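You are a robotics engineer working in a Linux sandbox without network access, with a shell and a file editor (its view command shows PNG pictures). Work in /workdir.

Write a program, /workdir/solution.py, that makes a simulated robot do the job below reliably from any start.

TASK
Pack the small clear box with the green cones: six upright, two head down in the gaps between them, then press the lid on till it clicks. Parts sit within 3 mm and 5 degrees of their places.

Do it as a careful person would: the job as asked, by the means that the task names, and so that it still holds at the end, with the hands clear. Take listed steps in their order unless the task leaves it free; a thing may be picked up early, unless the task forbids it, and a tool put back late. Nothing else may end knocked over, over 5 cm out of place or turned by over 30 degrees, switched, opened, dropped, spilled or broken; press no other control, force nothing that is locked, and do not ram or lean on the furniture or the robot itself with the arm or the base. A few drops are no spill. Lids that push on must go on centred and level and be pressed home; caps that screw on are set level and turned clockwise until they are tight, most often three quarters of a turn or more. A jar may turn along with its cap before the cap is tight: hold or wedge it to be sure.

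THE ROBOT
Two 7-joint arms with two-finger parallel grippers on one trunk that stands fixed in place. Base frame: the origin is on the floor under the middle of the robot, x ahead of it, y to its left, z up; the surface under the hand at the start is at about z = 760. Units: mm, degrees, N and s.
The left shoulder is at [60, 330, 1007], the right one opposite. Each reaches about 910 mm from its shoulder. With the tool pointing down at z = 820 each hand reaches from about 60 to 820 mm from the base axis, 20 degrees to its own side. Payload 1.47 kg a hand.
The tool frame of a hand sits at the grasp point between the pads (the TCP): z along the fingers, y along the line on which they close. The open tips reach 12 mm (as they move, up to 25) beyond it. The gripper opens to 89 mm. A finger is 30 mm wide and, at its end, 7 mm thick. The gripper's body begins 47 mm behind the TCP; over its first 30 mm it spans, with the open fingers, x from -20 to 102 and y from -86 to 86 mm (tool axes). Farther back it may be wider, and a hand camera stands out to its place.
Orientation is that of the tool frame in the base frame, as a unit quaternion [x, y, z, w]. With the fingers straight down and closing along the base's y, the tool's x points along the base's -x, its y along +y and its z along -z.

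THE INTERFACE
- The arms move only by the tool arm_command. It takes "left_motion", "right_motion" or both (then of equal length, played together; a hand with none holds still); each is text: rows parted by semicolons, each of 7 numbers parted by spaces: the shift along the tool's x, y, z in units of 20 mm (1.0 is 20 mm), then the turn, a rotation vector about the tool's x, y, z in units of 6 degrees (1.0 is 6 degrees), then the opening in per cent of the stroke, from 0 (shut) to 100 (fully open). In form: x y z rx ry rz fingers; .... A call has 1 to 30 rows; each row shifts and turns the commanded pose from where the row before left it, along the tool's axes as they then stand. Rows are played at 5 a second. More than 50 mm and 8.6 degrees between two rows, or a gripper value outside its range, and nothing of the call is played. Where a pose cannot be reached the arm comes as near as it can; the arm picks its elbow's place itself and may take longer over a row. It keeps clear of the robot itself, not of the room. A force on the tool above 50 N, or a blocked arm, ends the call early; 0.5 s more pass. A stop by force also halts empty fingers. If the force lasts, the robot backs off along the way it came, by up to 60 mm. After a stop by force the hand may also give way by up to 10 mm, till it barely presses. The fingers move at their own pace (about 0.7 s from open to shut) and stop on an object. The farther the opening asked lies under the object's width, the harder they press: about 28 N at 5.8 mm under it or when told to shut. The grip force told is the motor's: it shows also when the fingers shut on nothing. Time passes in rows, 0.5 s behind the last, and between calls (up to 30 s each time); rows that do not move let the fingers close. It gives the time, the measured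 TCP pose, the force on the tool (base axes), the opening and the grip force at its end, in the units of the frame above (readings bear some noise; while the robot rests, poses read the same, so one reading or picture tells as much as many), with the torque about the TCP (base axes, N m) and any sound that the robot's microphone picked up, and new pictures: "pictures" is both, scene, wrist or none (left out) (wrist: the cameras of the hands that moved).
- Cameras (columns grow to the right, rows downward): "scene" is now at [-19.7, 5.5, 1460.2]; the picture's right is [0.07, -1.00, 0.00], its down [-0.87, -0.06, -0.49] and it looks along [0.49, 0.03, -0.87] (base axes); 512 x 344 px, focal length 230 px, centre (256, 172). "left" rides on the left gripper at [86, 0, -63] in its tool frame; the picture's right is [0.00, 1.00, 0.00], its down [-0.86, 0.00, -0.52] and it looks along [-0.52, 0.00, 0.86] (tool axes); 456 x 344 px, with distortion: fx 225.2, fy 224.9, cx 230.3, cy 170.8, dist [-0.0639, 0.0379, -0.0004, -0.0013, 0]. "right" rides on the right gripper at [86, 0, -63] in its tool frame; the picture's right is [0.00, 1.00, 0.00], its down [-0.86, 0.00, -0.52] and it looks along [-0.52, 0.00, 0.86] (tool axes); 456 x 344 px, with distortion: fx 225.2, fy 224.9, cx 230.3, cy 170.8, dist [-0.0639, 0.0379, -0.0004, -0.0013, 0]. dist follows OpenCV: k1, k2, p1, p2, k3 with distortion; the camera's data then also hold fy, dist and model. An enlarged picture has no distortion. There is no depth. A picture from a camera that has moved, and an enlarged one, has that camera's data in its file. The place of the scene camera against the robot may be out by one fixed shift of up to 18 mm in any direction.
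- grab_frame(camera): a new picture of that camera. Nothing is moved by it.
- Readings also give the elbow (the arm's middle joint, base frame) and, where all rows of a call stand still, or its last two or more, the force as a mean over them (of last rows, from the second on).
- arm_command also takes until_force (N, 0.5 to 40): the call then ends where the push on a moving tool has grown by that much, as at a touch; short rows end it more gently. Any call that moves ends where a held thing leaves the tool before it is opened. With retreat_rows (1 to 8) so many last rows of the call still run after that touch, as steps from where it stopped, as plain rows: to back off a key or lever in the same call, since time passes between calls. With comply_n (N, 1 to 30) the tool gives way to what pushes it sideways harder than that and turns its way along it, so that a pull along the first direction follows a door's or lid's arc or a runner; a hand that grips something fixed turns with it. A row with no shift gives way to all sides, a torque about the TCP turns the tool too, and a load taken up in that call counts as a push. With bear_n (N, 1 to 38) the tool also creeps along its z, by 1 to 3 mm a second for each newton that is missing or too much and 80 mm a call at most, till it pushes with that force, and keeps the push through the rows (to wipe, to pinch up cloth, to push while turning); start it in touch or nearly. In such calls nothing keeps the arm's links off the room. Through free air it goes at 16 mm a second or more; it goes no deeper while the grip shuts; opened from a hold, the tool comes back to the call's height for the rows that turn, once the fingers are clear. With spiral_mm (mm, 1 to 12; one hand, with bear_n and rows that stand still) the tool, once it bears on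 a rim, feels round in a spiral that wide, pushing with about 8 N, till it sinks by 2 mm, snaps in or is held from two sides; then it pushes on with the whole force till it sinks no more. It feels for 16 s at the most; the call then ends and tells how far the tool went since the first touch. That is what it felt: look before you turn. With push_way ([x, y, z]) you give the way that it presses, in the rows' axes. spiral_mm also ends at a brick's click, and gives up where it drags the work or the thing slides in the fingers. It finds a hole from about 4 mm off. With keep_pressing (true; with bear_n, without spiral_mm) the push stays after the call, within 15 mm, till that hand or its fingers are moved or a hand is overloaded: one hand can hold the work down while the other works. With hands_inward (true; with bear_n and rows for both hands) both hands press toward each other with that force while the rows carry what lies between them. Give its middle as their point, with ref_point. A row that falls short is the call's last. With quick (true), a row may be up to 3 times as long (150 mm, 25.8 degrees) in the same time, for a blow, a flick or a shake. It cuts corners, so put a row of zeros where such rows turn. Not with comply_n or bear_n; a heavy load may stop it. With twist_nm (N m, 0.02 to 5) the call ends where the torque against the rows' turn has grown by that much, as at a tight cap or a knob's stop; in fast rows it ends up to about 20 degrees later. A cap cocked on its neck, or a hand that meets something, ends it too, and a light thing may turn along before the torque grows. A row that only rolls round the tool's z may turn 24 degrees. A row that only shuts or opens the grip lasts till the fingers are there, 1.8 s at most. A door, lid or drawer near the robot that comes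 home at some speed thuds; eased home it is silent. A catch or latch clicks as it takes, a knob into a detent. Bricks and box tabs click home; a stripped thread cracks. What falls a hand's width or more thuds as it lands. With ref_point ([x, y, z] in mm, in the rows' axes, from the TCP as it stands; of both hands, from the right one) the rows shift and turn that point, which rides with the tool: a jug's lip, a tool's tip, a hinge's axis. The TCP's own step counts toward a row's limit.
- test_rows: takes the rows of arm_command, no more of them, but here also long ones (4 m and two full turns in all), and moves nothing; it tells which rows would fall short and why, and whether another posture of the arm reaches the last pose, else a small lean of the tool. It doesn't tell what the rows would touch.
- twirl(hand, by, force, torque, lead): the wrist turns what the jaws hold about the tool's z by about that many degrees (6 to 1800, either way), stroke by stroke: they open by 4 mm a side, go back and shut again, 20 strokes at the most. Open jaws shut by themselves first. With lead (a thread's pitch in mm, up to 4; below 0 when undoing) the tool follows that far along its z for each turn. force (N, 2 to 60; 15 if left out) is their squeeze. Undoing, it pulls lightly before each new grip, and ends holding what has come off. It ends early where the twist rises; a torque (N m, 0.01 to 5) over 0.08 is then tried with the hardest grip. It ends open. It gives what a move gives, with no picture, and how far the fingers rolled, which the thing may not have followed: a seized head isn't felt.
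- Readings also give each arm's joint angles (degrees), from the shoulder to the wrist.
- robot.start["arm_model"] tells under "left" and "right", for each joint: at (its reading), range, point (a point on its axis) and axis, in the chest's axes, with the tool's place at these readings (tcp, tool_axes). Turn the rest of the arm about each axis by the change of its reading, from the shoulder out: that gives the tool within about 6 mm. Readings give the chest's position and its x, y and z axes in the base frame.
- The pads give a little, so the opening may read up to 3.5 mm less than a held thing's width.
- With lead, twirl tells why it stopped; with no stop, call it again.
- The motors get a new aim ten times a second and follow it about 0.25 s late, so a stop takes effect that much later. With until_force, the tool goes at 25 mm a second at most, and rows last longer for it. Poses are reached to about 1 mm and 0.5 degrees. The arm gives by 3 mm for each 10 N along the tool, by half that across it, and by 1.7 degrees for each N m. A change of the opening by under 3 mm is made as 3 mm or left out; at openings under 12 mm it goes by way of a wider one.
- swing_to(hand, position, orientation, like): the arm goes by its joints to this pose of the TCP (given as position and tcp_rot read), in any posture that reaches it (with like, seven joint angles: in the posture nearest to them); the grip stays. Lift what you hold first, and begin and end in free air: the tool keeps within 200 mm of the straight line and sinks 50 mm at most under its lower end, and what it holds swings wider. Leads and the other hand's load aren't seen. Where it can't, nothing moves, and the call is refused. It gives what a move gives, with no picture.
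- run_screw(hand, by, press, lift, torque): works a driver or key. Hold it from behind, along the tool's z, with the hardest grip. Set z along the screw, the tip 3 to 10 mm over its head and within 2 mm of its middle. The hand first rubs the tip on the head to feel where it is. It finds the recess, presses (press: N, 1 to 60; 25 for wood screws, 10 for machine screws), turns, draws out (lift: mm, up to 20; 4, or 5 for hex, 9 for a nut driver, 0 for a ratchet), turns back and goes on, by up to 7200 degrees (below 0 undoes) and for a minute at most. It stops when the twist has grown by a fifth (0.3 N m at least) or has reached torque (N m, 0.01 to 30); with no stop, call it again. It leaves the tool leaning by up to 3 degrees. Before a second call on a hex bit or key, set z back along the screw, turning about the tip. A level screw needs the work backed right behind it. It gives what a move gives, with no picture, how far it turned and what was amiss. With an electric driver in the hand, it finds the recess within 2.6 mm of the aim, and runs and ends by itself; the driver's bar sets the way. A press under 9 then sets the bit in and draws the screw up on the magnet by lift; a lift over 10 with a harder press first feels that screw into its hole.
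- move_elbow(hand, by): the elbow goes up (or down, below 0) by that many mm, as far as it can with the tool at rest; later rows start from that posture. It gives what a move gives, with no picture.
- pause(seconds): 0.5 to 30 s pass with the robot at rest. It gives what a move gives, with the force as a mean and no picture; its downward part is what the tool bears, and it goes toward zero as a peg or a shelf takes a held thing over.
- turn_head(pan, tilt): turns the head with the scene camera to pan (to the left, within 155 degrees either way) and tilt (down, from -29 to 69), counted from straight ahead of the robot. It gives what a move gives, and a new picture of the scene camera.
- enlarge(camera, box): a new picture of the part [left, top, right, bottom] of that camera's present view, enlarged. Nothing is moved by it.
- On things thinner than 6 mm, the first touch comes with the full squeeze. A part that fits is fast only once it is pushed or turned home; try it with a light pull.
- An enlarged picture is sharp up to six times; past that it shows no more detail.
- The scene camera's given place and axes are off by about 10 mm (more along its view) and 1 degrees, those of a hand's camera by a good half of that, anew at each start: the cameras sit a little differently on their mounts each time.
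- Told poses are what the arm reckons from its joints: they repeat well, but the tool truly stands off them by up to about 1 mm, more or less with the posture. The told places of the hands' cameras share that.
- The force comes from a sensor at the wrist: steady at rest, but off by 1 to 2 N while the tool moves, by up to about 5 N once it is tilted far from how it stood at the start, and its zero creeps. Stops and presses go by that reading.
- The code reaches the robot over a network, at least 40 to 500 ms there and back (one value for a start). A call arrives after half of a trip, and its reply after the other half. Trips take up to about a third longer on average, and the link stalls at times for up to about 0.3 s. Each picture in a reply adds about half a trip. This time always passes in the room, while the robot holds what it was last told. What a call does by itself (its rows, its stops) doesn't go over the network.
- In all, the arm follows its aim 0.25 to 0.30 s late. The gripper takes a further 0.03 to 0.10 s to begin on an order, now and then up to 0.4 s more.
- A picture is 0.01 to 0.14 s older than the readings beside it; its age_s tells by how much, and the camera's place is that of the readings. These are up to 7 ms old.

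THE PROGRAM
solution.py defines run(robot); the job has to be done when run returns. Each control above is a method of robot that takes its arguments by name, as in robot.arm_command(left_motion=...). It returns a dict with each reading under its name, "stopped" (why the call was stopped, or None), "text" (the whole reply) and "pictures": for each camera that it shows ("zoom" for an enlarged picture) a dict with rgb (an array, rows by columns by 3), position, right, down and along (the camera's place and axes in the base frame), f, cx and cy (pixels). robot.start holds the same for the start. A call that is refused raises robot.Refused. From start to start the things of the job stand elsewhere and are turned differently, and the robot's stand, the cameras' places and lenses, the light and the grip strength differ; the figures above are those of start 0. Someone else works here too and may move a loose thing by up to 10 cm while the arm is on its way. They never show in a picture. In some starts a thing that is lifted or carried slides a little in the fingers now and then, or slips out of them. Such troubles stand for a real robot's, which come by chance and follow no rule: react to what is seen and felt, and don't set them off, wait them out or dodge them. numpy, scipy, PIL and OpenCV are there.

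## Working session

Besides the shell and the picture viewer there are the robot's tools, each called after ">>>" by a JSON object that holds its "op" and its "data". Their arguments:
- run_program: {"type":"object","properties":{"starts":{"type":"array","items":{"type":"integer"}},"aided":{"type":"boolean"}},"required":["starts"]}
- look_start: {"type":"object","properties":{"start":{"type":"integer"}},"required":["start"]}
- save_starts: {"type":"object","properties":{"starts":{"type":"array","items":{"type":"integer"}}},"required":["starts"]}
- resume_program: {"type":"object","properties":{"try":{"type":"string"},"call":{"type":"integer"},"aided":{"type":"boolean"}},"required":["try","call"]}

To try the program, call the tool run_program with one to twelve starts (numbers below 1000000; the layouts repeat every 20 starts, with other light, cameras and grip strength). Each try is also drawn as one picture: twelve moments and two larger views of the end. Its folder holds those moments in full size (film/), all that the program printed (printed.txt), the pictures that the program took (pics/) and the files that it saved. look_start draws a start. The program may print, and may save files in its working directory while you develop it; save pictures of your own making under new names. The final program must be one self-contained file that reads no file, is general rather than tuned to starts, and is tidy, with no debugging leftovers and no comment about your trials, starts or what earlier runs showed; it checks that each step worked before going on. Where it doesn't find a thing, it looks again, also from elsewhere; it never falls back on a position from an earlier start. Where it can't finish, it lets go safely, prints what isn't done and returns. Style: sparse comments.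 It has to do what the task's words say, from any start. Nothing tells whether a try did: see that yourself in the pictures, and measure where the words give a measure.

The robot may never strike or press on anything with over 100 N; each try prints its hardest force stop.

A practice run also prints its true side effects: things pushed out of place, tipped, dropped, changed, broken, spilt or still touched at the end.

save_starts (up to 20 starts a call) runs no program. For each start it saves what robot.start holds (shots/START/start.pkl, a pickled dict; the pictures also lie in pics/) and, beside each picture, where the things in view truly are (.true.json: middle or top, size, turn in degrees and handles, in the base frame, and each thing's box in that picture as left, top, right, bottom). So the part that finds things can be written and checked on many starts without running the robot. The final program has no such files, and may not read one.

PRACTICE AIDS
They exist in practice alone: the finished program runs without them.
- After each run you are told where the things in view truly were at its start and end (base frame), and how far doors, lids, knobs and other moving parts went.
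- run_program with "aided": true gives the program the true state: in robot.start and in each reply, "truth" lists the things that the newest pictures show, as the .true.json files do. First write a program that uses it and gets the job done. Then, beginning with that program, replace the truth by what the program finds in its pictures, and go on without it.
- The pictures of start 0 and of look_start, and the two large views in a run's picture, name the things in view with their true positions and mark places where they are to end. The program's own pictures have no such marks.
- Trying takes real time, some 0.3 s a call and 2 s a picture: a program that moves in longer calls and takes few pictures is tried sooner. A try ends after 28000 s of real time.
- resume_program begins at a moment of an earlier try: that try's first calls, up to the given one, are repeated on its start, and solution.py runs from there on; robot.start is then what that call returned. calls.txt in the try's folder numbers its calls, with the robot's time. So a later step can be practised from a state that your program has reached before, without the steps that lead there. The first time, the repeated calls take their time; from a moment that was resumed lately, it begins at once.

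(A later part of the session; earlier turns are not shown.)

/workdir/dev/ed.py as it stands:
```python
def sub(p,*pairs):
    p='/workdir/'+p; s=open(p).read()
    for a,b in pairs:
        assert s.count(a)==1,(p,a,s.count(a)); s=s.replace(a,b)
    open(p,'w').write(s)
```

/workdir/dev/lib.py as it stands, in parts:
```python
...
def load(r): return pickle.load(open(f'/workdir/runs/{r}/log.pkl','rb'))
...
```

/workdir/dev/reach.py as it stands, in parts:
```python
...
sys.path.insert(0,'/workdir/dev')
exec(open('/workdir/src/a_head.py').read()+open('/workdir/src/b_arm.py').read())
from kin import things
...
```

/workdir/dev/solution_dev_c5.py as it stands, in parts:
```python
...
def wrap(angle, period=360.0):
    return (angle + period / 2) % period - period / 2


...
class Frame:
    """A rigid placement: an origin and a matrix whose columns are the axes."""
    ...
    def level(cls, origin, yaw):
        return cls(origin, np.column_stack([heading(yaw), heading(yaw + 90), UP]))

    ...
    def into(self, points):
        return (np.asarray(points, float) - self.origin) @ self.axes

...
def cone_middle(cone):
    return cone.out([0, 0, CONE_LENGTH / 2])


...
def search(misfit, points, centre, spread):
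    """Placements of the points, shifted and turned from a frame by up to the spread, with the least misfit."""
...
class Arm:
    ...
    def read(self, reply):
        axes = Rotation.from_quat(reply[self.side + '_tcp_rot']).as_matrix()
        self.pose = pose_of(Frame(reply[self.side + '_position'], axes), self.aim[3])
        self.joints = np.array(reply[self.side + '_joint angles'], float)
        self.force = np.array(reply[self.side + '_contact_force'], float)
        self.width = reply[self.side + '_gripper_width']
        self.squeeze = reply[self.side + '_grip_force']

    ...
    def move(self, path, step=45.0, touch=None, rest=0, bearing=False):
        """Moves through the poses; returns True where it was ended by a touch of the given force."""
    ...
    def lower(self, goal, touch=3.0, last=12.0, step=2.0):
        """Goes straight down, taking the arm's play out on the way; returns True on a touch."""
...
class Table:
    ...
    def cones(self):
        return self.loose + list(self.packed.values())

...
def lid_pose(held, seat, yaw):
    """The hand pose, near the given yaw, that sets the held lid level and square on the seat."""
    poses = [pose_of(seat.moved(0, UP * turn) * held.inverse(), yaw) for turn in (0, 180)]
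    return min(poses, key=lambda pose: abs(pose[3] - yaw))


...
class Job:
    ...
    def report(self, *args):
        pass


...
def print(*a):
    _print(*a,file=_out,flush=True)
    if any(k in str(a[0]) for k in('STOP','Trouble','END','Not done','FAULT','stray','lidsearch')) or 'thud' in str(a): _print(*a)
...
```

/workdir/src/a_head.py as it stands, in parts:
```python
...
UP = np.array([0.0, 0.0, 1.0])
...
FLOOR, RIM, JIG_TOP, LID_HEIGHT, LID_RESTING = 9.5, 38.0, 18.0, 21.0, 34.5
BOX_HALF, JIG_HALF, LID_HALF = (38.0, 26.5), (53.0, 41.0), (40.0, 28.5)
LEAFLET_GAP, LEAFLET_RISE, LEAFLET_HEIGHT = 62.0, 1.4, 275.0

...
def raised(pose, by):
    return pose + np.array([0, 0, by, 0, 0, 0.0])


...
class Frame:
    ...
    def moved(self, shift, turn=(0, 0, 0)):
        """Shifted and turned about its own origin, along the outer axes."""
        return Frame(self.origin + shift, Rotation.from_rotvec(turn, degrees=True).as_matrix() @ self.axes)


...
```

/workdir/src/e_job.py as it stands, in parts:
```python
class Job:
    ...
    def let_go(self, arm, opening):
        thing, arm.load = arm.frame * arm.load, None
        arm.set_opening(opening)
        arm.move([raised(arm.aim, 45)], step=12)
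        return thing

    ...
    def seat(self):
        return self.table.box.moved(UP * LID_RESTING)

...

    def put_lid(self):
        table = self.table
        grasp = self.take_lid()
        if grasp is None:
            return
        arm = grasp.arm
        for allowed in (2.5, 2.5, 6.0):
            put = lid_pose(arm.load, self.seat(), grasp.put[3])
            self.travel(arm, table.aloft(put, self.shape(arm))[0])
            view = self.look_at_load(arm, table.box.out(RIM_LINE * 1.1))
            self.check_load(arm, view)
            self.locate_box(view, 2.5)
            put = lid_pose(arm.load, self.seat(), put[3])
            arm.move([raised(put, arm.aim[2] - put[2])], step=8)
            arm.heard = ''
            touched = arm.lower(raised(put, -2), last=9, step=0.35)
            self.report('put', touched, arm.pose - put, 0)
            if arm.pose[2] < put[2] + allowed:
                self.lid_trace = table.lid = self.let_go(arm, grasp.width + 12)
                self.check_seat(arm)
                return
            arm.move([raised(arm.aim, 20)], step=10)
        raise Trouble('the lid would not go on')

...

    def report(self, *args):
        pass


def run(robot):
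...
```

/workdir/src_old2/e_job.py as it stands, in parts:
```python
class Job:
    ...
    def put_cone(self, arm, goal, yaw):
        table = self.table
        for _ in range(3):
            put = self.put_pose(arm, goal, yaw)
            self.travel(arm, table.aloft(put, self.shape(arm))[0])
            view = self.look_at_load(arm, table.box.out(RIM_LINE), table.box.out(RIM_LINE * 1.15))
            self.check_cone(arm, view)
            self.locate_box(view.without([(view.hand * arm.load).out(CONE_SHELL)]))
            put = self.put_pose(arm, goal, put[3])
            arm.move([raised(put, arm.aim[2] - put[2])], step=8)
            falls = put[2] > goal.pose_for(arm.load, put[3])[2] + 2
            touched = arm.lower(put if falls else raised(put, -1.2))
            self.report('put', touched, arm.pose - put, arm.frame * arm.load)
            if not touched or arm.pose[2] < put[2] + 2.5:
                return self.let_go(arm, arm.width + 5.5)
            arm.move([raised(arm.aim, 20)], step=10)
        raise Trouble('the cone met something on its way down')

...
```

>>> {"op": "resume_program", "data": {"try": "027_start115", "call": 215, "aided": true}}

```text
start 115: the program ran to its end; ended at 327 s after 33 calls; force stops 0; side effects: none; picture: runs/028_start115/film.png
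truly, at the start (base frame, mm): green incense cone middle [539.0, -62.0, 780.0], turned 146.0 degrees; green incense cone middle [462.0, 24.0, 780.0], turned 176.0 degrees; green incense cone middle [493.0, 71.0, 780.0], turned -140.0 degrees; green incense cone middle [498.0, -15.0, 780.0], turned -95.0 degrees; green incense cone middle [566.0, 155.0, 780.0], turned -47.0 degrees; green incense cone middle [535.0, 122.0, 780.0], turned 3.0 degrees; green incense cone middle [665.0, -89.0, 767.0], turned 154.0 degrees; green incense cone middle [702.0, -50.0, 767.0], turned 134.0 degrees; raised clear lid middle [778.0, -23.0, 770.0], turned -39.0 degrees; small clear box middle [637.0, 76.0, 783.0], turned -34.0 degrees; packing leaflet middle [727.0, 213.0, 893.0], turned -34.0 degrees
truly, at the end (base frame, mm): green incense cone middle [613.0, 81.0, 790.0], turned 178.0 degrees; green incense cone middle [631.0, 67.0, 790.0], turned 177.0 degrees; green incense cone middle [625.0, 99.0, 790.0], turned -140.0 degrees; green incense cone middle [651.0, 56.0, 790.0], turned -95.0 degrees; green incense cone middle [663.0, 74.0, 790.0], turned -17.0 degrees; green incense cone middle [645.0, 87.0, 790.0], turned 46.0 degrees; green incense cone middle [648.0, 73.0, 790.0], turned -63.0 degrees; green incense cone middle [629.0, 85.0, 790.0], turned 10.0 degrees; raised clear lid middle [637.0, 77.0, 805.0], turned -34.0 degrees; small clear box middle [637.0, 77.0, 783.0], turned -34.0 degrees; packing leaflet middle [727.0, 213.0, 893.0], turned -34.0 degrees
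s [0. 0. 0.] F [-0.8 -0.2  0.3] w52.5/28 0,0 0,0 0,0 0,0 0,0 0,0 0,0 0,0 0,0 0,0 lidz 812.0 
0 [-0.4  0.2 -0.9] F [-0.8 -0.1  0.1] w52.5/28 0,0 0,0 0,0 0,0 0,0 0,0 0,0 0,0 0,0 0,0 lidz 811.0 
1 [-0.3  0.1 -2.2] F [-1.  -0.2  0.1] w52.5/28 0,0 0,0 0,0 0,0 0,0 0,0 0,0 0,0 0,0 0,0 lidz 810.0 
2 [-0.2  0.  -3.1] F [-0.9 -0.1 -0.1] w52.5/28 0,0 0,0 0,0 0,0 0,0 0,0 0,0 0,0 0,0 0,0 lidz 809.0 
3 [-0.2  0.2 -4. ] F [-0.8 -0.2  0.2] w52.5/28 0,0 0,0 0,0 0,0 0,0 0,0 0,0 0,0 0,0 0,0 lidz 808.0 
4 [-0.4  1.2 -5.3] F [-0.8  0.   0. ] w52.5/28 0,0 0,0 0,0 0,0 0,0 0,0 0,0 0,0 -1,1 0,0 lidz 807.0 
5 [-0.3  1.1 -6.3] F [-0.7  0.   0.1] w52.5/28 1,2 1,0 0,1 1,1 1,1 1,1 2,4 0,1 -1,1 0,1 lidz 806.0 
6 [-0.2  0.9 -7. ] F [-0.7 -0.1  0.9] w52.5/28 1,2 1,0 0,1 1,1 1,1 1,1 2,4 0,1 -1,1 0,1 lidz 805.0 
7 [-0.3  0.9 -7.3] F [-0.8 -0.3  2.2] w52.5/28 1,2 1,0 0,1 1,1 1,1 1,1 2,4 0,1 -1,1 0,1 lidz 805.0 
8 [-0.1  0.9 -7.5] F [-1.  -0.2  3.7] w52.5/28 1,2 1,0 0,1 1,1 1,1 1,1 2,4 0,1 0,1 0,1 lidz 805.0 
9 [-0.1  1.1 -7.6] F [-0.7 -0.1  4.7] w52.5/28 1,2 1,0 0,1 1,1 1,1 1,1 2,4 0,1 0,1 0,1 lidz 805.0 
p [-0.3  1.  -7.6] F [-0.9 -0.2  4.7] w52.5/28 1,2 1,0 0,1 1,1 1,1 1,1 2,4 0,1 -1,1 0,1 lidz 804.0 
open [-0.5  1.  -7.3] F [-0.8 -0.2  0.2] w64.7/0 1,2 1,0 0,1 1,1 1,1 1,1 2,4 0,1 -1,1 0,1 lidz 805.0 
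up [-1.2  1.1  0.7] F [-0.7 -0.1 -0.2] w64.7/0 1,2 1,0 0,1 1,1 1,1 1,1 2,4 0,1 -1,1 0,1 lidz 805.0 
up [-1.4  1.3 10.9] F [-0.7 -0.2 -0.1] w64.7/0 1,2 1,0 0,1 1,1 1,1 1,1 2,4 0,1 -1,1 0,1 lidz 805.0 
up [-1.6  0.9 22.4] F [-0.8 -0.1  0. ] w64.7/0 1,2 1,0 0,1 1,1 1,1 1,1 2,4 0,1 -1,1 0,1 lidz 805.0 
up [-1.5  1.3 33.9] F [-0.6 -0.1 -0.1] w64.7/0 1,2 1,0 0,1 1,1 1,1 1,1 2,4 0,1 -1,1 0,1 lidz 805.0
```

```bash
cd /workdir && cat dev/show.py && python - <<'P'
import pickle,sys,numpy as np,cv2
sys.path.insert(0,'dev')
L=pickle.load(open('runs/028_start115/probe.pkl','rb'))
ims=[L[k][1]['rgb'] for k in (4,5,6,7)]
print(ims[0].shape,[L[k][0] for k in (4,5,6,7)])
im=np.vstack([np.hstack(ims[:2]),np.hstack(ims[2:])])
cv2.imwrite('pics/m.png',im[...,::-1])
P
```

```text
import pickle,sys,cv2,numpy as np
def sheet(imgs,labels,cols,out,cell=(456,347)):
    rows=(len(imgs)+cols-1)//cols; W,H=cell; M=np.zeros((rows*H,cols*W,3),np.uint8)
    for k,(im,l) in enumerate(zip(imgs,labels)):
        sc=min(W/im.shape[1],H/im.shape[0]); im=cv2.resize(im,None,fx=sc,fy=sc,interpolation=cv2.INTER_AREA if sc<1 else cv2.INTER_CUBIC)[:H,:W]
        y,x=k//cols*H,k%cols*W; M[y:y+im.shape[0],x:x+im.shape[1]]=im; cv2.putText(M,str(l),(x+3,y+13),0,.45,(255,255,0),1)
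    cv2.imwrite(out,M[...,::-1])
if __name__=='__main__':
    L=pickle.load(open(sys.argv[1]+'/log.pkl','rb')); labs=sys.argv[3:]
    sel=[(k,e) for k,e in enumerate(L) if e['label'] in labs or str(k) in labs]
    sheet([e['pic']['rgb'] for k,e in sel],[f"{k} {e['label']} {e['pic']['rgb'].shape[:2]} f{e['pic']['f']:.0f}" for k,e in sel],int(sys.argv[2]),'/workdir/pics/m.png')
(347, 456, 3) [3, 4, 5, 6]
```

View /workdir/pics/m.png

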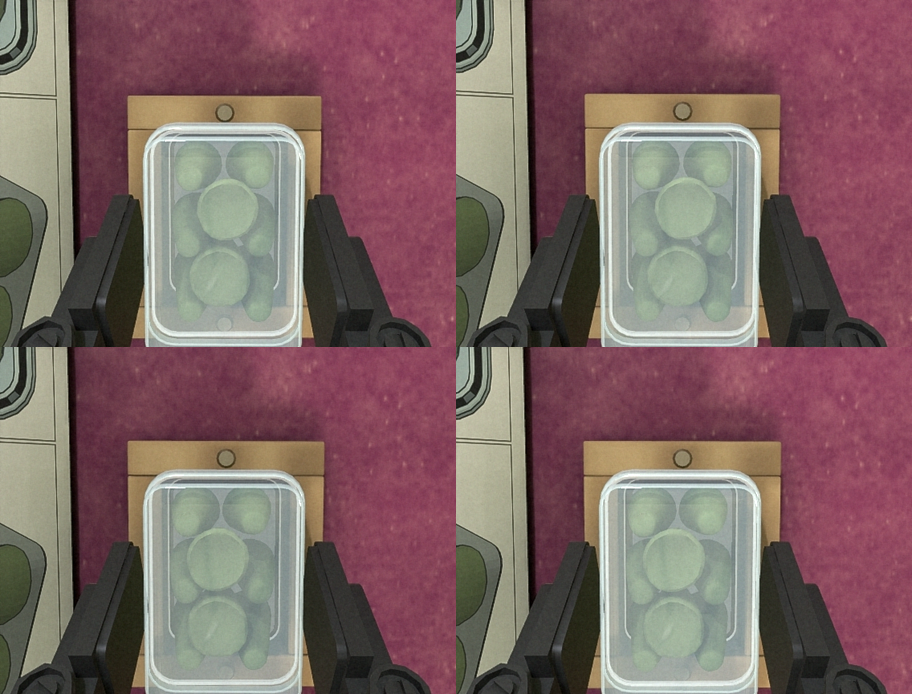

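```bash
cd /workdir && cat > dev/probe7.py <<'P'
import numpy as np, pickle
from scipy.spatial.transform import Rotation
def run(robot):
    np.set_printoptions(precision=1,suppress=True,linewidth=250); log=[]
    R=Rotation.from_quat(robot.start['left_tcp_rot']).as_matrix(); p0=np.array(robot.start['left_position']); first={}
    B=Rotation.from_euler('z',-33.8,degrees=True).as_matrix(); st={'r':robot.start}
    def show(t):
        r=st['r']; z=robot.enlarge(camera='left',box=[160,130,300,290]); log.append((t,z['pictures']['zoom'],z['truth'],r['left_position'],r['left_contact_force']))
        tr=[x for x in z['truth'] if 'leaflet' not in x['name']]
        P=np.array([x['centre'] for x in tr])
        first.setdefault('P',P)
        d=(P-first['P']).astype(int) if len(P)==len(first['P']) else P; first['P']=P
        print(t,(np.array(r['left_position'])-p0)@B,'F',np.array(r['left_contact_force']),' '.join('%d,%d'%tuple(x[:2]) if x[:2].any() else '.' for x in d),'lidz',P[-2][2],(r.get('stopped') or '')[:10])
    def row(d,g): return ' '.join('%.5f'%x for x in [*(np.array(d)@R/20),0,0,0,100*g/88.8])
    def go(goal,gain=0.8,n=1):
        d=(p0+B@np.array(goal)-st['r']['left_position'])*[gain,gain,1]
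        st['r']=robot.arm_command(left_motion='; '.join([row(d/n,43)]*n))
    show('s')
    for u,v in ((0.3,-0.6),(0.3,0.4),(0.3,-1.6),(0.3,0.9),(0.3,-0.6),(1.8,-0.6),(-0.7,-0.6)):
        go([u,v,-2]); go([u,v,-3]); go([u,v,-4]); go([u,v,-5],n=3); show('a')
        go([u,v,-6],n=3); go([u,v,-7],n=3); show('   b')
        go([u,v,-2],n=8); show('up')
    pickle.dump(log,open('probe.pkl','wb'))
P
cp dev/probe7.py solution.py
```

```text
(no output)
```

>>> {"op": "resume_program", "data": {"try": "027_start115", "call": 215, "aided": true}}

```text
start 115: the program ran to its end; ended at 366 s after 71 calls; force stops 0; side effects: trial lid is still touched; picture: runs/029_start115/film.png
truly, at the start (base frame, mm): green incense cone middle [539.0, -62.0, 780.0], turned 146.0 degrees; green incense cone middle [462.0, 24.0, 780.0], turned 176.0 degrees; green incense cone middle [493.0, 71.0, 780.0], turned -140.0 degrees; green incense cone middle [498.0, -15.0, 780.0], turned -95.0 degrees; green incense cone middle [566.0, 155.0, 780.0], turned -47.0 degrees; green incense cone middle [535.0, 122.0, 780.0], turned 3.0 degrees; green incense cone middle [665.0, -89.0, 767.0], turned 154.0 degrees; green incense cone middle [702.0, -50.0, 767.0], turned 134.0 degrees; raised clear lid middle [778.0, -23.0, 770.0], turned -39.0 degrees; small clear box middle [637.0, 76.0, 783.0], turned -34.0 degrees; packing leaflet middle [727.0, 213.0, 893.0], turned -34.0 degrees
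truly, at the end (base frame, mm): green incense cone middle [614.0, 79.0, 790.0], turned 160.0 degrees; green incense cone middle [630.0, 65.0, 790.0], turned 170.0 degrees; green incense cone middle [627.0, 97.0, 790.0], turned -130.0 degrees; green incense cone middle [649.0, 54.0, 790.0], turned -92.0 degrees; green incense cone middle [662.0, 72.0, 790.0], turned -32.0 degrees; green incense cone middle [646.0, 85.0, 790.0], turned 54.0 degrees; green incense cone middle [647.0, 68.0, 790.0], turned -65.0 degrees; green incense cone middle [631.0, 80.0, 790.0], turned 12.0 degrees; raised clear lid middle [636.0, 76.0, 807.0], turned -33.0 degrees; small clear box middle [636.0, 76.0, 783.0], turned -34.0 degrees; packing leaflet middle [727.0, 213.0, 893.0], turned -34.0 degrees
s [0. 0. 0.] F [-0.8 -0.2  0.3] . . . . . . . . . . lidz 812.0 
a [ 0.4 -0.3 -4.7] F [-1.4  0.4  0.5] . 1,-1 . 0,-1 . . 1,-1 0,-1 0,-1 . lidz 807.0 
   b [ 0.3 -0.8 -6.6] F [-1.7  0.7  0.8] 0,-1 . 0,-1 . . 0,-1 . . -1,0 . lidz 805.0 
up [ 0.9 -1.1 -2. ] F [-0.7 -0.1  0. ] . . -1,0 . 0,-1 . . . 1,0 0,-1 lidz 810.0 
a [ 0.5  0.2 -4.6] F [-1.   0.1  0.1] . . . . . . . . 0,1 . lidz 807.0 
   b [ 0.2  0.4 -6.9] F [-1.1  0.1  0.7] -1,1 -1,1 1,3 -1,-1 1,2 1,2 0,3 1,2 . 1,1 lidz 805.0 
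up [ 0.8  1.  -2.2] F [-0.7 -0.3 -0.1] . . . . . . . . 1,0 . lidz 810.0 
a [ 0.6 -1.6 -3.4] F [-1.3 -0.1  4.2] 1,0 0,1 . 1,1 0,1 . . . -2,-2 0,1 lidz 808.0 
   b [ 0.7 -1.6 -3.8] F [-4.5  0.5 12.3] . . . . . . . . 1,0 . lidz 808.0 
up [ 0.8 -1.3 -3.7] F [-2.9  0.3  9.5] . . . . . . . . 0,1 . lidz 808.0 
a [-0.9  1.2 -7.3] F [-1.4 -2.2  4.4] -1,1 0,-2 -1,0 0,1 -1,-2 -2,0 . -2,1 0,3 -1,0 lidz 805.0 
   b [-0.3  1.2 -7.2] F [-2.1 -1.1  3. ] . . . 1,-1 . . . . 0,-1 . lidz 805.0 
up [ 0.8  2.2 -2.3] F [-0.3  0.   0.1] 1,-1 1,0 . . 1,0 . . . 2,0 1,0 lidz 810.0 
a [ 0.3 -0.8 -5.9] F [-0.8  0.5  0.1] -1,-1 0,-1 0,-1 0,-1 -1,-1 0,-1 0,-1 0,-1 -2,-2 -1,-1 lidz 806.0 
   b [ 0.3 -0.4 -6.6] F [-0.9  0.4  0.6] . . . . . . . . . . lidz 805.0 
up [ 0.9 -0.2 -2.9] F [-0.5  0.  -0.1] . . . . . . . . . . lidz 809.0 
a [ 1.7 -0.4 -3.9] F [-0.5 -0.2  3.6] 0,1 -1,0 . 0,1 . . . -1,0 1,0 . lidz 808.0 
   b [ 1.9 -0.4 -5.2] F [-0.5  0.2  5.8] . 1,0 . . . . . 1,0 . . lidz 806.0 
up [ 1.8 -0.7 -5. ] F [-0.6  0.   2.6] 0,-1 -1,0 -1,0 -1,0 . -1,0 -1,0 -1,0 0,-1 . lidz 806.0 
a [-0.8 -1.1 -4.4] F [-0.2  0.   0.5] 3,1 1,-1 4,-3 -1,-1 0,-1 4,-1 2,-2 5,-6 -3,1 -1,0 lidz 807.0 
   b [-0.2 -0.2 -6.1] F [-0.4 -0.1  2.9] 1,0 1,1 1,0 1,1 1,1 1,0 1,0 1,1 2,1 1,0 lidz 805.0 
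up [-1.7 -1.2 -4.1] F [-0.2  0.   0.1] -1,0 -2,0 -1,1 -1,0 -1,0 -1,0 -2,0 -2,0 -2,0 -1,0 lidz 807.0
```

```bash
cd /workdir && python - <<'P'
s=open('dev/probe7.py').read()
a=s.index("    def go(")
s=s[:a]+'''    def go(goal,gain=0.8,n=1,g=43):
        d=(p0+B@np.array(goal)-st['r']['left_position'])*[gain,gain,1]
        st['r']=robot.arm_command(left_motion='; '.join([row(d/n,g)]*n))
    def fingers(g): st['r']=robot.arm_command(left_motion='; '.join([row([0,0,0],g)]*2))
    show('s')
    for u,v,z in ((0.3,0.4,-3),(0.3,-1.6,-3),(1.3,-0.6,-3),(-0.7,-0.6,-3),(1.3,0.4,-3),(0.3,0.9,-3),(0.3,-2.1,-3),(0.3,0.4,-1),(0.3,1.4,-3)):
        go([u,v,z+2]); go([u,v,z+1]); go([u,v,z]); show('a')
        fingers(65); show('   rel'); print('      ',[(t['centre'],t['tilt']) for t in log[-1][2] if 'clear' in t['name']])
        go([0.3,-0.6,-5],g=65); go([0.3,-0.6,-6.5],g=65); go([0.3,-0.6,-6.8],g=65); fingers(56); fingers(43)
        go([0.3,-0.6,0],n=8)
    pickle.dump(log,open('probe.pkl','wb'))
'''
open('dev/probe8.py','w').write(s)
P
cp dev/probe8.py solution.py
```

```text
(no output)
```

>>> {"op": "resume_program", "data": {"try": "027_start115", "call": 215, "aided": true}}

```text
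start 115: the program ran to its end; ended at 404 s after 109 calls; force stops 0; side effects: trial lid is still touched; picture: runs/030_start115/film.png
truly, at the start (base frame, mm): green incense cone middle [539.0, -62.0, 780.0], turned 146.0 degrees; green incense cone middle [462.0, 24.0, 780.0], turned 176.0 degrees; green incense cone middle [493.0, 71.0, 780.0], turned -140.0 degrees; green incense cone middle [498.0, -15.0, 780.0], turned -95.0 degrees; green incense cone middle [566.0, 155.0, 780.0], turned -47.0 degrees; green incense cone middle [535.0, 122.0, 780.0], turned 3.0 degrees; green incense cone middle [665.0, -89.0, 767.0], turned 154.0 degrees; green incense cone middle [702.0, -50.0, 767.0], turned 134.0 degrees; raised clear lid middle [778.0, -23.0, 770.0], turned -39.0 degrees; small clear box middle [637.0, 76.0, 783.0], turned -34.0 degrees; packing leaflet middle [727.0, 213.0, 893.0], turned -34.0 degrees
truly, at the end (base frame, mm): green incense cone middle [612.0, 79.0, 790.0], turned 179.0 degrees; green incense cone middle [631.0, 67.0, 790.0], turned 177.0 degrees; green incense cone middle [625.0, 97.0, 790.0], turned -139.0 degrees; green incense cone middle [650.0, 55.0, 790.0], turned -96.0 degrees; green incense cone middle [661.0, 73.0, 790.0], turned -21.0 degrees; green incense cone middle [643.0, 84.0, 790.0], turned 51.0 degrees; green incense cone middle [647.0, 70.0, 790.0], turned -68.0 degrees; green incense cone middle [629.0, 82.0, 790.0], turned 10.0 degrees; raised clear lid middle [637.0, 75.0, 812.0], turned -34.0 degrees; small clear box middle [636.0, 76.0, 783.0], turned -34.0 degrees; packing leaflet middle [727.0, 213.0, 893.0], turned -34.0 degrees
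s [0. 0. 0.] F [-0.8 -0.2  0.3] . . . . . . . . . . lidz 812.0 
a [ 0.5  0.9 -2.2] F [-0.9 -0.1  0.2] . . . . . . . . 1,0 . lidz 810.0 
   rel [ 0.4  0.9 -2.3] F [-0.8 -0.1  0.2] . 1,0 . 1,0 . . 1,0 0,-1 -3,1 -1,0 lidz 805.0 
       [([636.0, 77.0, 805.0], 0), ([636.0, 76.0, 783.0], 0)]
a [ 0.2 -1.8 -2.4] F [-0.7 -0.1  0.1] . . . . . . . . -1,-1 . lidz 809.0 
   rel [ 0.2 -1.8 -2.4] F [-0.7 -0.1  0.2] . 0,-1 . . . . . . 1,0 . lidz 805.0 
       [([636.0, 76.0, 805.0], 0), ([636.0, 76.0, 783.0], 0)]
a [ 1.5 -0.2 -2.6] F [-0.7 -0.1  0.1] . . . . 0,-1 . . . 1,0 . lidz 810.0 
   rel [ 0.8 -1.2 -2.6] F [-0.7 -0.3  0.1] . 0,1 . -1,0 . . . 0,-1 -1,0 . lidz 805.0 
       [([636.0, 76.0, 805.0], 0), ([636.0, 76.0, 783.0], 0)]
a [-0.6 -0.7 -3.6] F [-0.6 -0.2  0.2] . 0,-1 . 0,-1 . . . . -1,1 . lidz 808.0 
   rel [-0.7 -0.6 -3.6] F [-0.6 -0.2  0.3] . . 1,-1 0,1 -1,0 . . . 2,-2 1,0 lidz 805.0 
       [([637.0, 75.0, 805.0], 0), ([637.0, 76.0, 783.0], 0)]
a [ 1.9  0.1 -2.5] F [-0.5 -0.2  0.1] . . . 0,-1 1,0 . . . 1,0 . lidz 809.0 
   rel [ 1.9  0.3 -2.6] F [-0.5  0.   0.2] . 0,1 . . -1,1 . . 0,1 -2,1 -1,0 lidz 805.0 
       [([636.0, 76.0, 805.0], 0), ([636.0, 76.0, 783.0], 0)]
a [ 0.7  1.2 -2.7] F [-0.3  0.   1. ] . . . . 0,-1 . . . 2,1 . lidz 808.0 
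   rel [ 0.6  1.2 -2.9] F [-0.2  0.   0.2] 1,0 0,1 . 0,1 1,1 . 0,1 1,0 -1,-1 . lidz 805.0 
       [([637.0, 76.0, 805.0], 0), ([636.0, 76.0, 783.0], 0)]
a [ 0.1 -2.  -3.2] F [-0.2 -0.2 -0.2] . . . . . . . . -2,-1 . lidz 808.0 
   rel [ 0.  -2.  -3.2] F [-0.3 -0.4 -0.1] -1,0 0,-1 . . -1,0 -1,-2 -1,0 -1,-1 1,1 . lidz 805.0 
       [([636.0, 76.0, 805.0], 0), ([636.0, 76.0, 783.0], 0)]
a [ 0.9  0.1 -0.3] F [-0.4 -0.2 -0.1] . . -1,0 . . . 0,-1 . 1,1 . lidz 810.0 
   rel [ 0.8  0.1 -0.3] F [-0.5 -0.2 -0.1] . . 1,0 . . . . . -1,-1 . lidz 805.0 
       [([636.0, 76.0, 805.0], 0), ([636.0, 76.0, 783.0], 0)]
a [ 0.2  1.  -2.9] F [-0.5 -0.1 -0.1] . . . . . 0,1 1,1 0,1 1,1 1,0 lidz 808.0 
   rel [ 0.2  1.  -2.9] F [-0.4  0.  -0.1] . 0,1 0,1 . . 1,0 . . 0,-1 . lidz 805.0 
       [([637.0, 76.0, 805.0], 0), ([637.0, 76.0, 783.0], 0)]
```

```bash
cd /workdir && cat > dev/t70.py <<'P'
import sys,re; sys.path.insert(0,'/workdir/dev')
from lib import *
np.set_printoptions(precision=1,floatmode='fixed',sign=' ')
rows=[]
for d in sorted(sum([glob.glob('/workdir/runs/'+g) for g in sys.argv[1:]],[])):
    run=os.path.basename(d)
    if not os.path.exists(d+'/log.pkl'): continue
    L=load(run); rep=open(d+'/report.txt').read().split('\n')
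    for k,e in enumerate(L[:-2]):
        if e['label']!='put_cone' or L[k+1]['label']!='inspect' or e['width']<16: continue
        new=[p for p in L[k+2]['packed'] if p[1]==0 and p not in e['packed']]
        if not new: continue
        p=new[0]; box=Frame(*L[k+2]['box']); c=Frame(*L[k+2]['packed'][p]); rel=Frame(*L[k+1]['packed'][p])
        line=[l for l in rep if f'p{k}] put' in l][-1]; fall=float(re.search(r'fall (\S+)',line).group(1))
        H=Frame.level([0,0,0],e['pose'][3]); s=np.sign(e['pose'][4])
        miss=H.into(cone_middle(c)-box.out([*p,0]))[:2]; swing=H.into(cone_middle(c)-cone_middle(rel))[:2]
        ups=[box.into(cone_middle(Frame(*v)))[:2]-q for q,v in L[k+2]['packed'].items() if q[1]!=0 and abs(q[0]-p[0])<15]
        um=H.into(box.axes@[*np.mean(ups,0),0])[:2]
        rows.append([e['pose'][4],fall,*miss,*swing,*um]); print(run,p[0],'yaw rel %4.0f'%wrap(e['pose'][3]-box.yaw),'tilt %3.0f fall %4.1f'%(e['pose'][4],fall),'miss',miss,'swing',swing,'ups',um)
R=np.array(rows); np.set_printoptions(precision=2)
for s in (1,-1):
    m=R[:,0]*s>0; print(s,m.sum(),R[m].mean(0),R[m].std(0))
P
cd dev && python t70.py '02[57]*' '022*' '026_start1[01][03]'
```

```text
022_start17 -11.5 yaw rel  180 tilt -61 fall 18.8 miss [ 1.2  0.3] swing [-0.3  0.3] ups [-0.4 -0.7]
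022_start17 11.5 yaw rel  135 tilt  41 fall  6.7 miss [-2.5 -0.1] swing [-1.9  0.2] ups [-0.0 -0.7]
022_start18 -11.5 yaw rel -135 tilt  36 fall  8.9 miss [ 1.7 -0.8] swing [ 2.1  0.2] ups [-0.9 -0.3]
022_start18 11.5 yaw rel -135 tilt  45 fall 12.2 miss [-1.0  1.9] swing [ 0.3  0.9] ups [-1.2  0.1]
022_start19 -11.5 yaw rel  135 tilt  45 fall 10.9 miss [-0.5 -0.7] swing [ 0.2 -1.8] ups [ 0.1 -0.3]
022_start19 11.5 yaw rel  135 tilt  45 fall 10.8 miss [-0.2 -0.0] swing [ 1.1 -0.7] ups [-0.2  0.0]
022_start23 -11.5 yaw rel   -0 tilt -61 fall 19.5 miss [-0.7 -0.7] swing [-1.8 -0.9] ups [-0.4 -0.3]
022_start23 11.5 yaw rel   45 tilt -46 fall 11.6 miss [-0.7 -0.8] swing [-1.1 -0.7] ups [ 0.0 -0.1]
025_start100 -11.5 yaw rel  135 tilt  41 fall 11.3 miss [ 1.4  0.2] swing [ 1.6  0.4] ups [-0.6 -0.6]
025_start100 11.5 yaw rel  135 tilt  46 fall 11.6 miss [-1.0  0.0] swing [ 0.2 -0.9] ups [-1.0 -0.1]
025_start101 -11.5 yaw rel   45 tilt  50 fall 11.4 miss [-2.0  0.3] swing [-0.9 -0.5] ups [-0.2  0.1]
025_start101 11.5 yaw rel  105 tilt  55 fall 18.2 miss [-1.5  0.6] swing [-0.4  0.7] ups [ 0.2 -0.0]
025_start102 -11.5 yaw rel  135 tilt  46 fall  9.3 miss [-1.5  0.5] swing [-0.4 -0.1] ups [ 0.0 -0.1]
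025_start102 11.5 yaw rel  135 tilt  46 fall 11.2 miss [-0.0  0.3] swing [ 0.6  0.2] ups [ 0.3 -0.5]
025_start103 -11.5 yaw rel  135 tilt  46 fall 10.8 miss [-0.3 -1.4] swing [ 0.3 -1.0] ups [-0.4 -0.0]
025_start103 11.5 yaw rel  135 tilt  41 fall 10.4 miss [ 0.2  0.5] swing [ 0.9  0.5] ups [-0.2 -0.2]
025_start106 -11.5 yaw rel  135 tilt  41 fall 10.8 miss [-1.5 -0.3] swing [-0.4  0.2] ups [-0.6 -0.2]
025_start106 11.5 yaw rel  135 tilt  41 fall 11.0 miss [-0.4  0.3] swing [ 0.1  0.5] ups [-0.5  0.1]
025_start18 -11.5 yaw rel  135 tilt  41 fall 10.0 miss [ 0.7  0.4] swing [ 1.2  0.6] ups [-0.5 -0.6]
025_start18 11.5 yaw rel  135 tilt  46 fall 12.1 miss [ 1.3 -0.6] swing [ 2.3 -0.0] ups [-0.1 -0.7]
026_start103 11.5 yaw rel  135 tilt  46 fall 10.9 miss [-0.9  0.4] swing [ 0.0  0.9] ups [-0.9 -0.1]
026_start110 -11.5 yaw rel  135 tilt -46 fall 14.0 miss [ 0.0  1.5] swing [-0.7  1.6] ups [ 0.2 -0.1]
026_start110 11.5 yaw rel  135 tilt  41 fall 10.0 miss [-0.5 -0.6] swing [-0.0 -0.5] ups [ 0.0 -0.4]
026_start113 -11.5 yaw rel  135 tilt  46 fall 11.1 miss [ 0.9 -0.7] swing [ 2.0 -0.1] ups [-0.4 -0.5]
026_start113 11.5 yaw rel  135 tilt  46 fall 11.7 miss [ 1.0  2.1] swing [ 1.2  3.1] ups [-0.3  0.1]
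027_start114 -11.5 yaw rel   45 tilt  46 fall 12.1 miss [-0.3  0.6] swing [ 1.0  0.5] ups [ 0.2 -0.4]
027_start114 11.5 yaw rel  135 tilt  41 fall  9.9 miss [-1.0 -0.8] swing [-0.4 -0.7] ups [ 0.0 -0.0]
027_start115 -11.5 yaw rel   45 tilt  41 fall 10.0 miss [ 2.1  0.3] swing [ 3.0  0.4] ups [ 0.5  0.0]
027_start115 11.5 yaw rel  150 tilt -51 fall 18.3 miss [-0.9  0.5] swing [-1.7 -0.2] ups [ 0.1 -0.3]
027_start116 -11.5 yaw rel  135 tilt  40 fall 11.8 miss [ 0.1  0.2] swing [ 0.9  0.4] ups [-0.7 -0.2]
027_start116 11.5 yaw rel  135 tilt  40 fall 11.1 miss [ 0.8  0.3] swing [ 1.8  0.5] ups [-0.3 -0.2]
027_start117 -11.5 yaw rel  135 tilt  41 fall 11.0 miss [ 1.1 -0.8] swing [ 2.0 -0.3] ups [-0.7 -0.1]
027_start117 11.5 yaw rel  135 tilt  46 fall 12.1 miss [-1.2 -1.4] swing [-0.2 -1.2] ups [-0.8 -0.5]
027_start118 -11.5 yaw rel  135 tilt  41 fall 11.9 miss [-1.4  0.3] swing [ 0.2  0.0] ups [-0.5 -0.7]
027_start118 11.5 yaw rel -135 tilt  41 fall 10.8 miss [ 0.8  1.6] swing [ 1.0  0.9] ups [-0.5  0.8]
027_start119 -11.5 yaw rel  135 tilt  41 fall 10.0 miss [ 0.4 -0.2] swing [ 1.6 -0.1] ups [-0.3 -0.2]
027_start119 11.5 yaw rel  135 tilt  41 fall 10.1 miss [-0.3  1.3] swing [ 0.3  1.2] ups [-0.3 -0.4]
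027_start124 -11.5 yaw rel  -45 tilt -56 fall 13.2 miss [ 1.4  1.2] swing [-0.2  1.3] ups [ 0.0  0.1]
027_start124 11.5 yaw rel  -45 tilt -46 fall 11.3 miss [-1.4  1.3] swing [-1.2  1.2] ups [-0.1 -0.2]
027_start125 -11.5 yaw rel  135 tilt  45 fall 10.7 miss [ 0.6 -0.1] swing [ 0.7  0.5] ups [-0.2 -0.6]
027_start125 11.5 yaw rel  136 tilt  41 fall 11.2 miss [-1.5  0.3] swing [-0.5  1.3] ups [ 0.1 -0.9]
027_start127 -11.5 yaw rel  135 tilt  41 fall 10.4 miss [-0.7 -0.2] swing [-0.4 -0.2] ups [-0.3 -0.3]
027_start127 11.5 yaw rel  135 tilt  41 fall 11.1 miss [-0.2 -0.1] swing [ 0.8 -0.3] ups [ 0.1 -0.7]
027_start128 -11.5 yaw rel  135 tilt  41 fall 11.2 miss [ 0.9  0.4] swing [ 1.5  0.1] ups [-0.7 -0.4]
027_start128 11.5 yaw rel  120 tilt  26 fall 13.3 miss [-1.3  0.5] swing [ 0.1  0.9] ups [-0.4 -0.7]
027_start131 -11.5 yaw rel   45 tilt  41 fall 10.5 miss [-1.7  1.0] swing [-0.7  1.5] ups [ 0.5  0.3]
027_start131 11.5 yaw rel  105 tilt  50 fall 18.5 miss [-0.6 -0.1] swing [-0.1 -0.1] ups [ 0.4 -0.2]
027_start132 -11.5 yaw rel  135 tilt  45 fall 12.4 miss [ 0.0 -0.9] swing [ 0.3 -0.5] ups [-0.3 -0.8]
027_start132 11.5 yaw rel  120 tilt  46 fall 17.9 miss [-0.7  0.5] swing [-0.2  0.7] ups [ 0.3 -0.2]
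1 42 [42.93 11.41 -0.26  0.12  0.54  0.20 -0.27 -0.26] [ 4.35  2.16  1.07  0.76  0.98  0.82  0.41  0.33]
-1 7 [-52.36  15.24  -0.17   0.48  -1.00   0.37  -0.08  -0.22] [ 6.43  3.27  0.99  0.89  0.59  0.93  0.22  0.21]
```

```bash
cd /workdir && cat dev/ed.py; ls runs/027_start115/pics | tail -5; python - <<'P'
import sys; sys.path.insert(0,'dev')
from ed import sub
sub('src/e_job.py',('''        for allowed in (2.5, 2.5, 6.0):
            put = lid_pose(arm.load, self.seat(), grasp.put[3])''','''        for _ in range(3):
            put = lid_pose(arm.load, self.seat(), grasp.put[3])'''),
('''            put = lid_pose(arm.load, self.seat(), put[3])
            arm.move([raised(put, arm.aim[2] - put[2])], step=8)
            arm.heard = ''
            touched = arm.lower(raised(put, -2), last=9, step=0.35)
            self.report('put', touched, arm.pose - put, 0)
            if arm.pose[2] < put[2] + allowed:
                self.lid_trace = table.lid = self.let_go(arm, grasp.width + 12)
''','''            put = raised(lid_pose(arm.load, self.seat(), put[3]), LID_FALL)
            arm.move([raised(put, arm.aim[2] - put[2])], step=8)
            arm.heard = ''
            arm.lower(put, last=3, step=1)
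            self.report('put', None, arm.pose - put, 0)
            if arm.pose[2] < put[2] + 2.5:
                self.lid_trace = table.lid = self.let_go(arm, grasp.width + 12).moved(-LID_FALL * UP)
'''),
('''    def put_lid(self):
        table = self.table
''','''    def put_lid(self):
        """Lets the lid go at the rim to settle by itself; in a stiff grip it would jolt the box and its cones."""
        table = self.table
'''))
sub('src/a_head.py',('''LEAFLET_GAP, LEAFLET_RISE''','''LID_FALL = RIM + 0.5 - LID_RESTING
LEAFLET_GAP, LEAFLET_RISE'''))
P
cat > build.sh <<'E'
#!/bin/sh
cd /workdir; python - "$@" <<'P'
import glob,sys,re
parts=[open(f).read().strip('\n') for f in sorted(glob.glob('src/[a-z]_*.py'))]
text='\n\n\n'.join(parts)+'\n'
if len(sys.argv)==1:
    text=re.sub(r'^ *self\.report\(.*\n','',text,flags=re.M).replace('\n    def report(self, *args):\n        pass\n','')
    assert 'report' not in text
for extra in sys.argv[1:]: text+=open(extra).read()
open('solution.py','w').write(text); compile(text,'solution.py','exec'); print(text.count('\n'),'lines; longest',max(map(len,text.split('\n'))))
P
E
./build.sh; cat dev/faults.py dev/f_dl.py dev/f_up.py; python -m pyflakes solution.py 2>&1 | head
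```

```text
def sub(p,*pairs):
    p='/workdir/'+p; s=open(p).read()
    for a,b in pairs:
        assert s.count(a)==1,(p,a,s.count(a)); s=s.replace(a,b)
    open(p,'w').write(s)
255_zoom.png
272_zoom.json
272_zoom.png
277_scene.json
277_scene.png
1772 lines; longest 119


def FAULTS(job):
    import sys
    rng=np.random.default_rng(int(abs(job.robot.start['left_position'][0])*10)+SEED)
    left=dict(BUDGET); travel=job.travel
    def faulty(arm,goal):
        fr=sys._getframe(1); name=fr.f_code.co_name
        kind=None
        if arm.load is not None and name=='put_lid': kind='lid'
        if arm.load is not None and name=='put_cone' and fr.f_locals['goal'].place is not None:
            kind='up' if fr.f_locals['goal'].place in SLOTS else 'down'
        if kind is None or left[kind]<=0 or rng.random()>CHANCE[kind]: return travel(arm,goal)
        left[kind]-=1
        way=arm.subdivide(job.route(arm,goal),4,2); back=rng.choice(BACK[kind])*rng.uniform(.6,1)
        way=[p for p in way if np.linalg.norm(p[:2]-goal[:2])>=back] or way[:1]
        arm.move(job.route(arm,way[-1]),step=30)
        print('FAULT',kind,'back %.0f'%back,'at',job.table.box.into((arm.frame*arm.load).origin),'packed',len(job.table.packed))
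        g=min(100*(arm.width+14)/STROKE,100)
        job.robot.arm_command(**{arm.side+'_motion':f'0 0 0 0 0 0 {g}; 0 0 0 0 0 0 {g}; 0 0 0 0 0 0 {g}'})
        return travel(arm,goal)
    job.travel=faulty


SEED=0; BUDGET=dict(up=0,down=1,lid=1); CHANCE=dict(up=.4,down=.6,lid=1); BACK=dict(up=[0,12,30,60],down=[0,12,30],lid=[0,15,40,80])


SEED=0; BUDGET=dict(up=2,down=0,lid=0); CHANCE=dict(up=.4,down=1,lid=1); BACK=dict(up=[0,12,30,60],down=[0,12,30],lid=[0,15,40,80])
python3.13: No module named pyflakes
```

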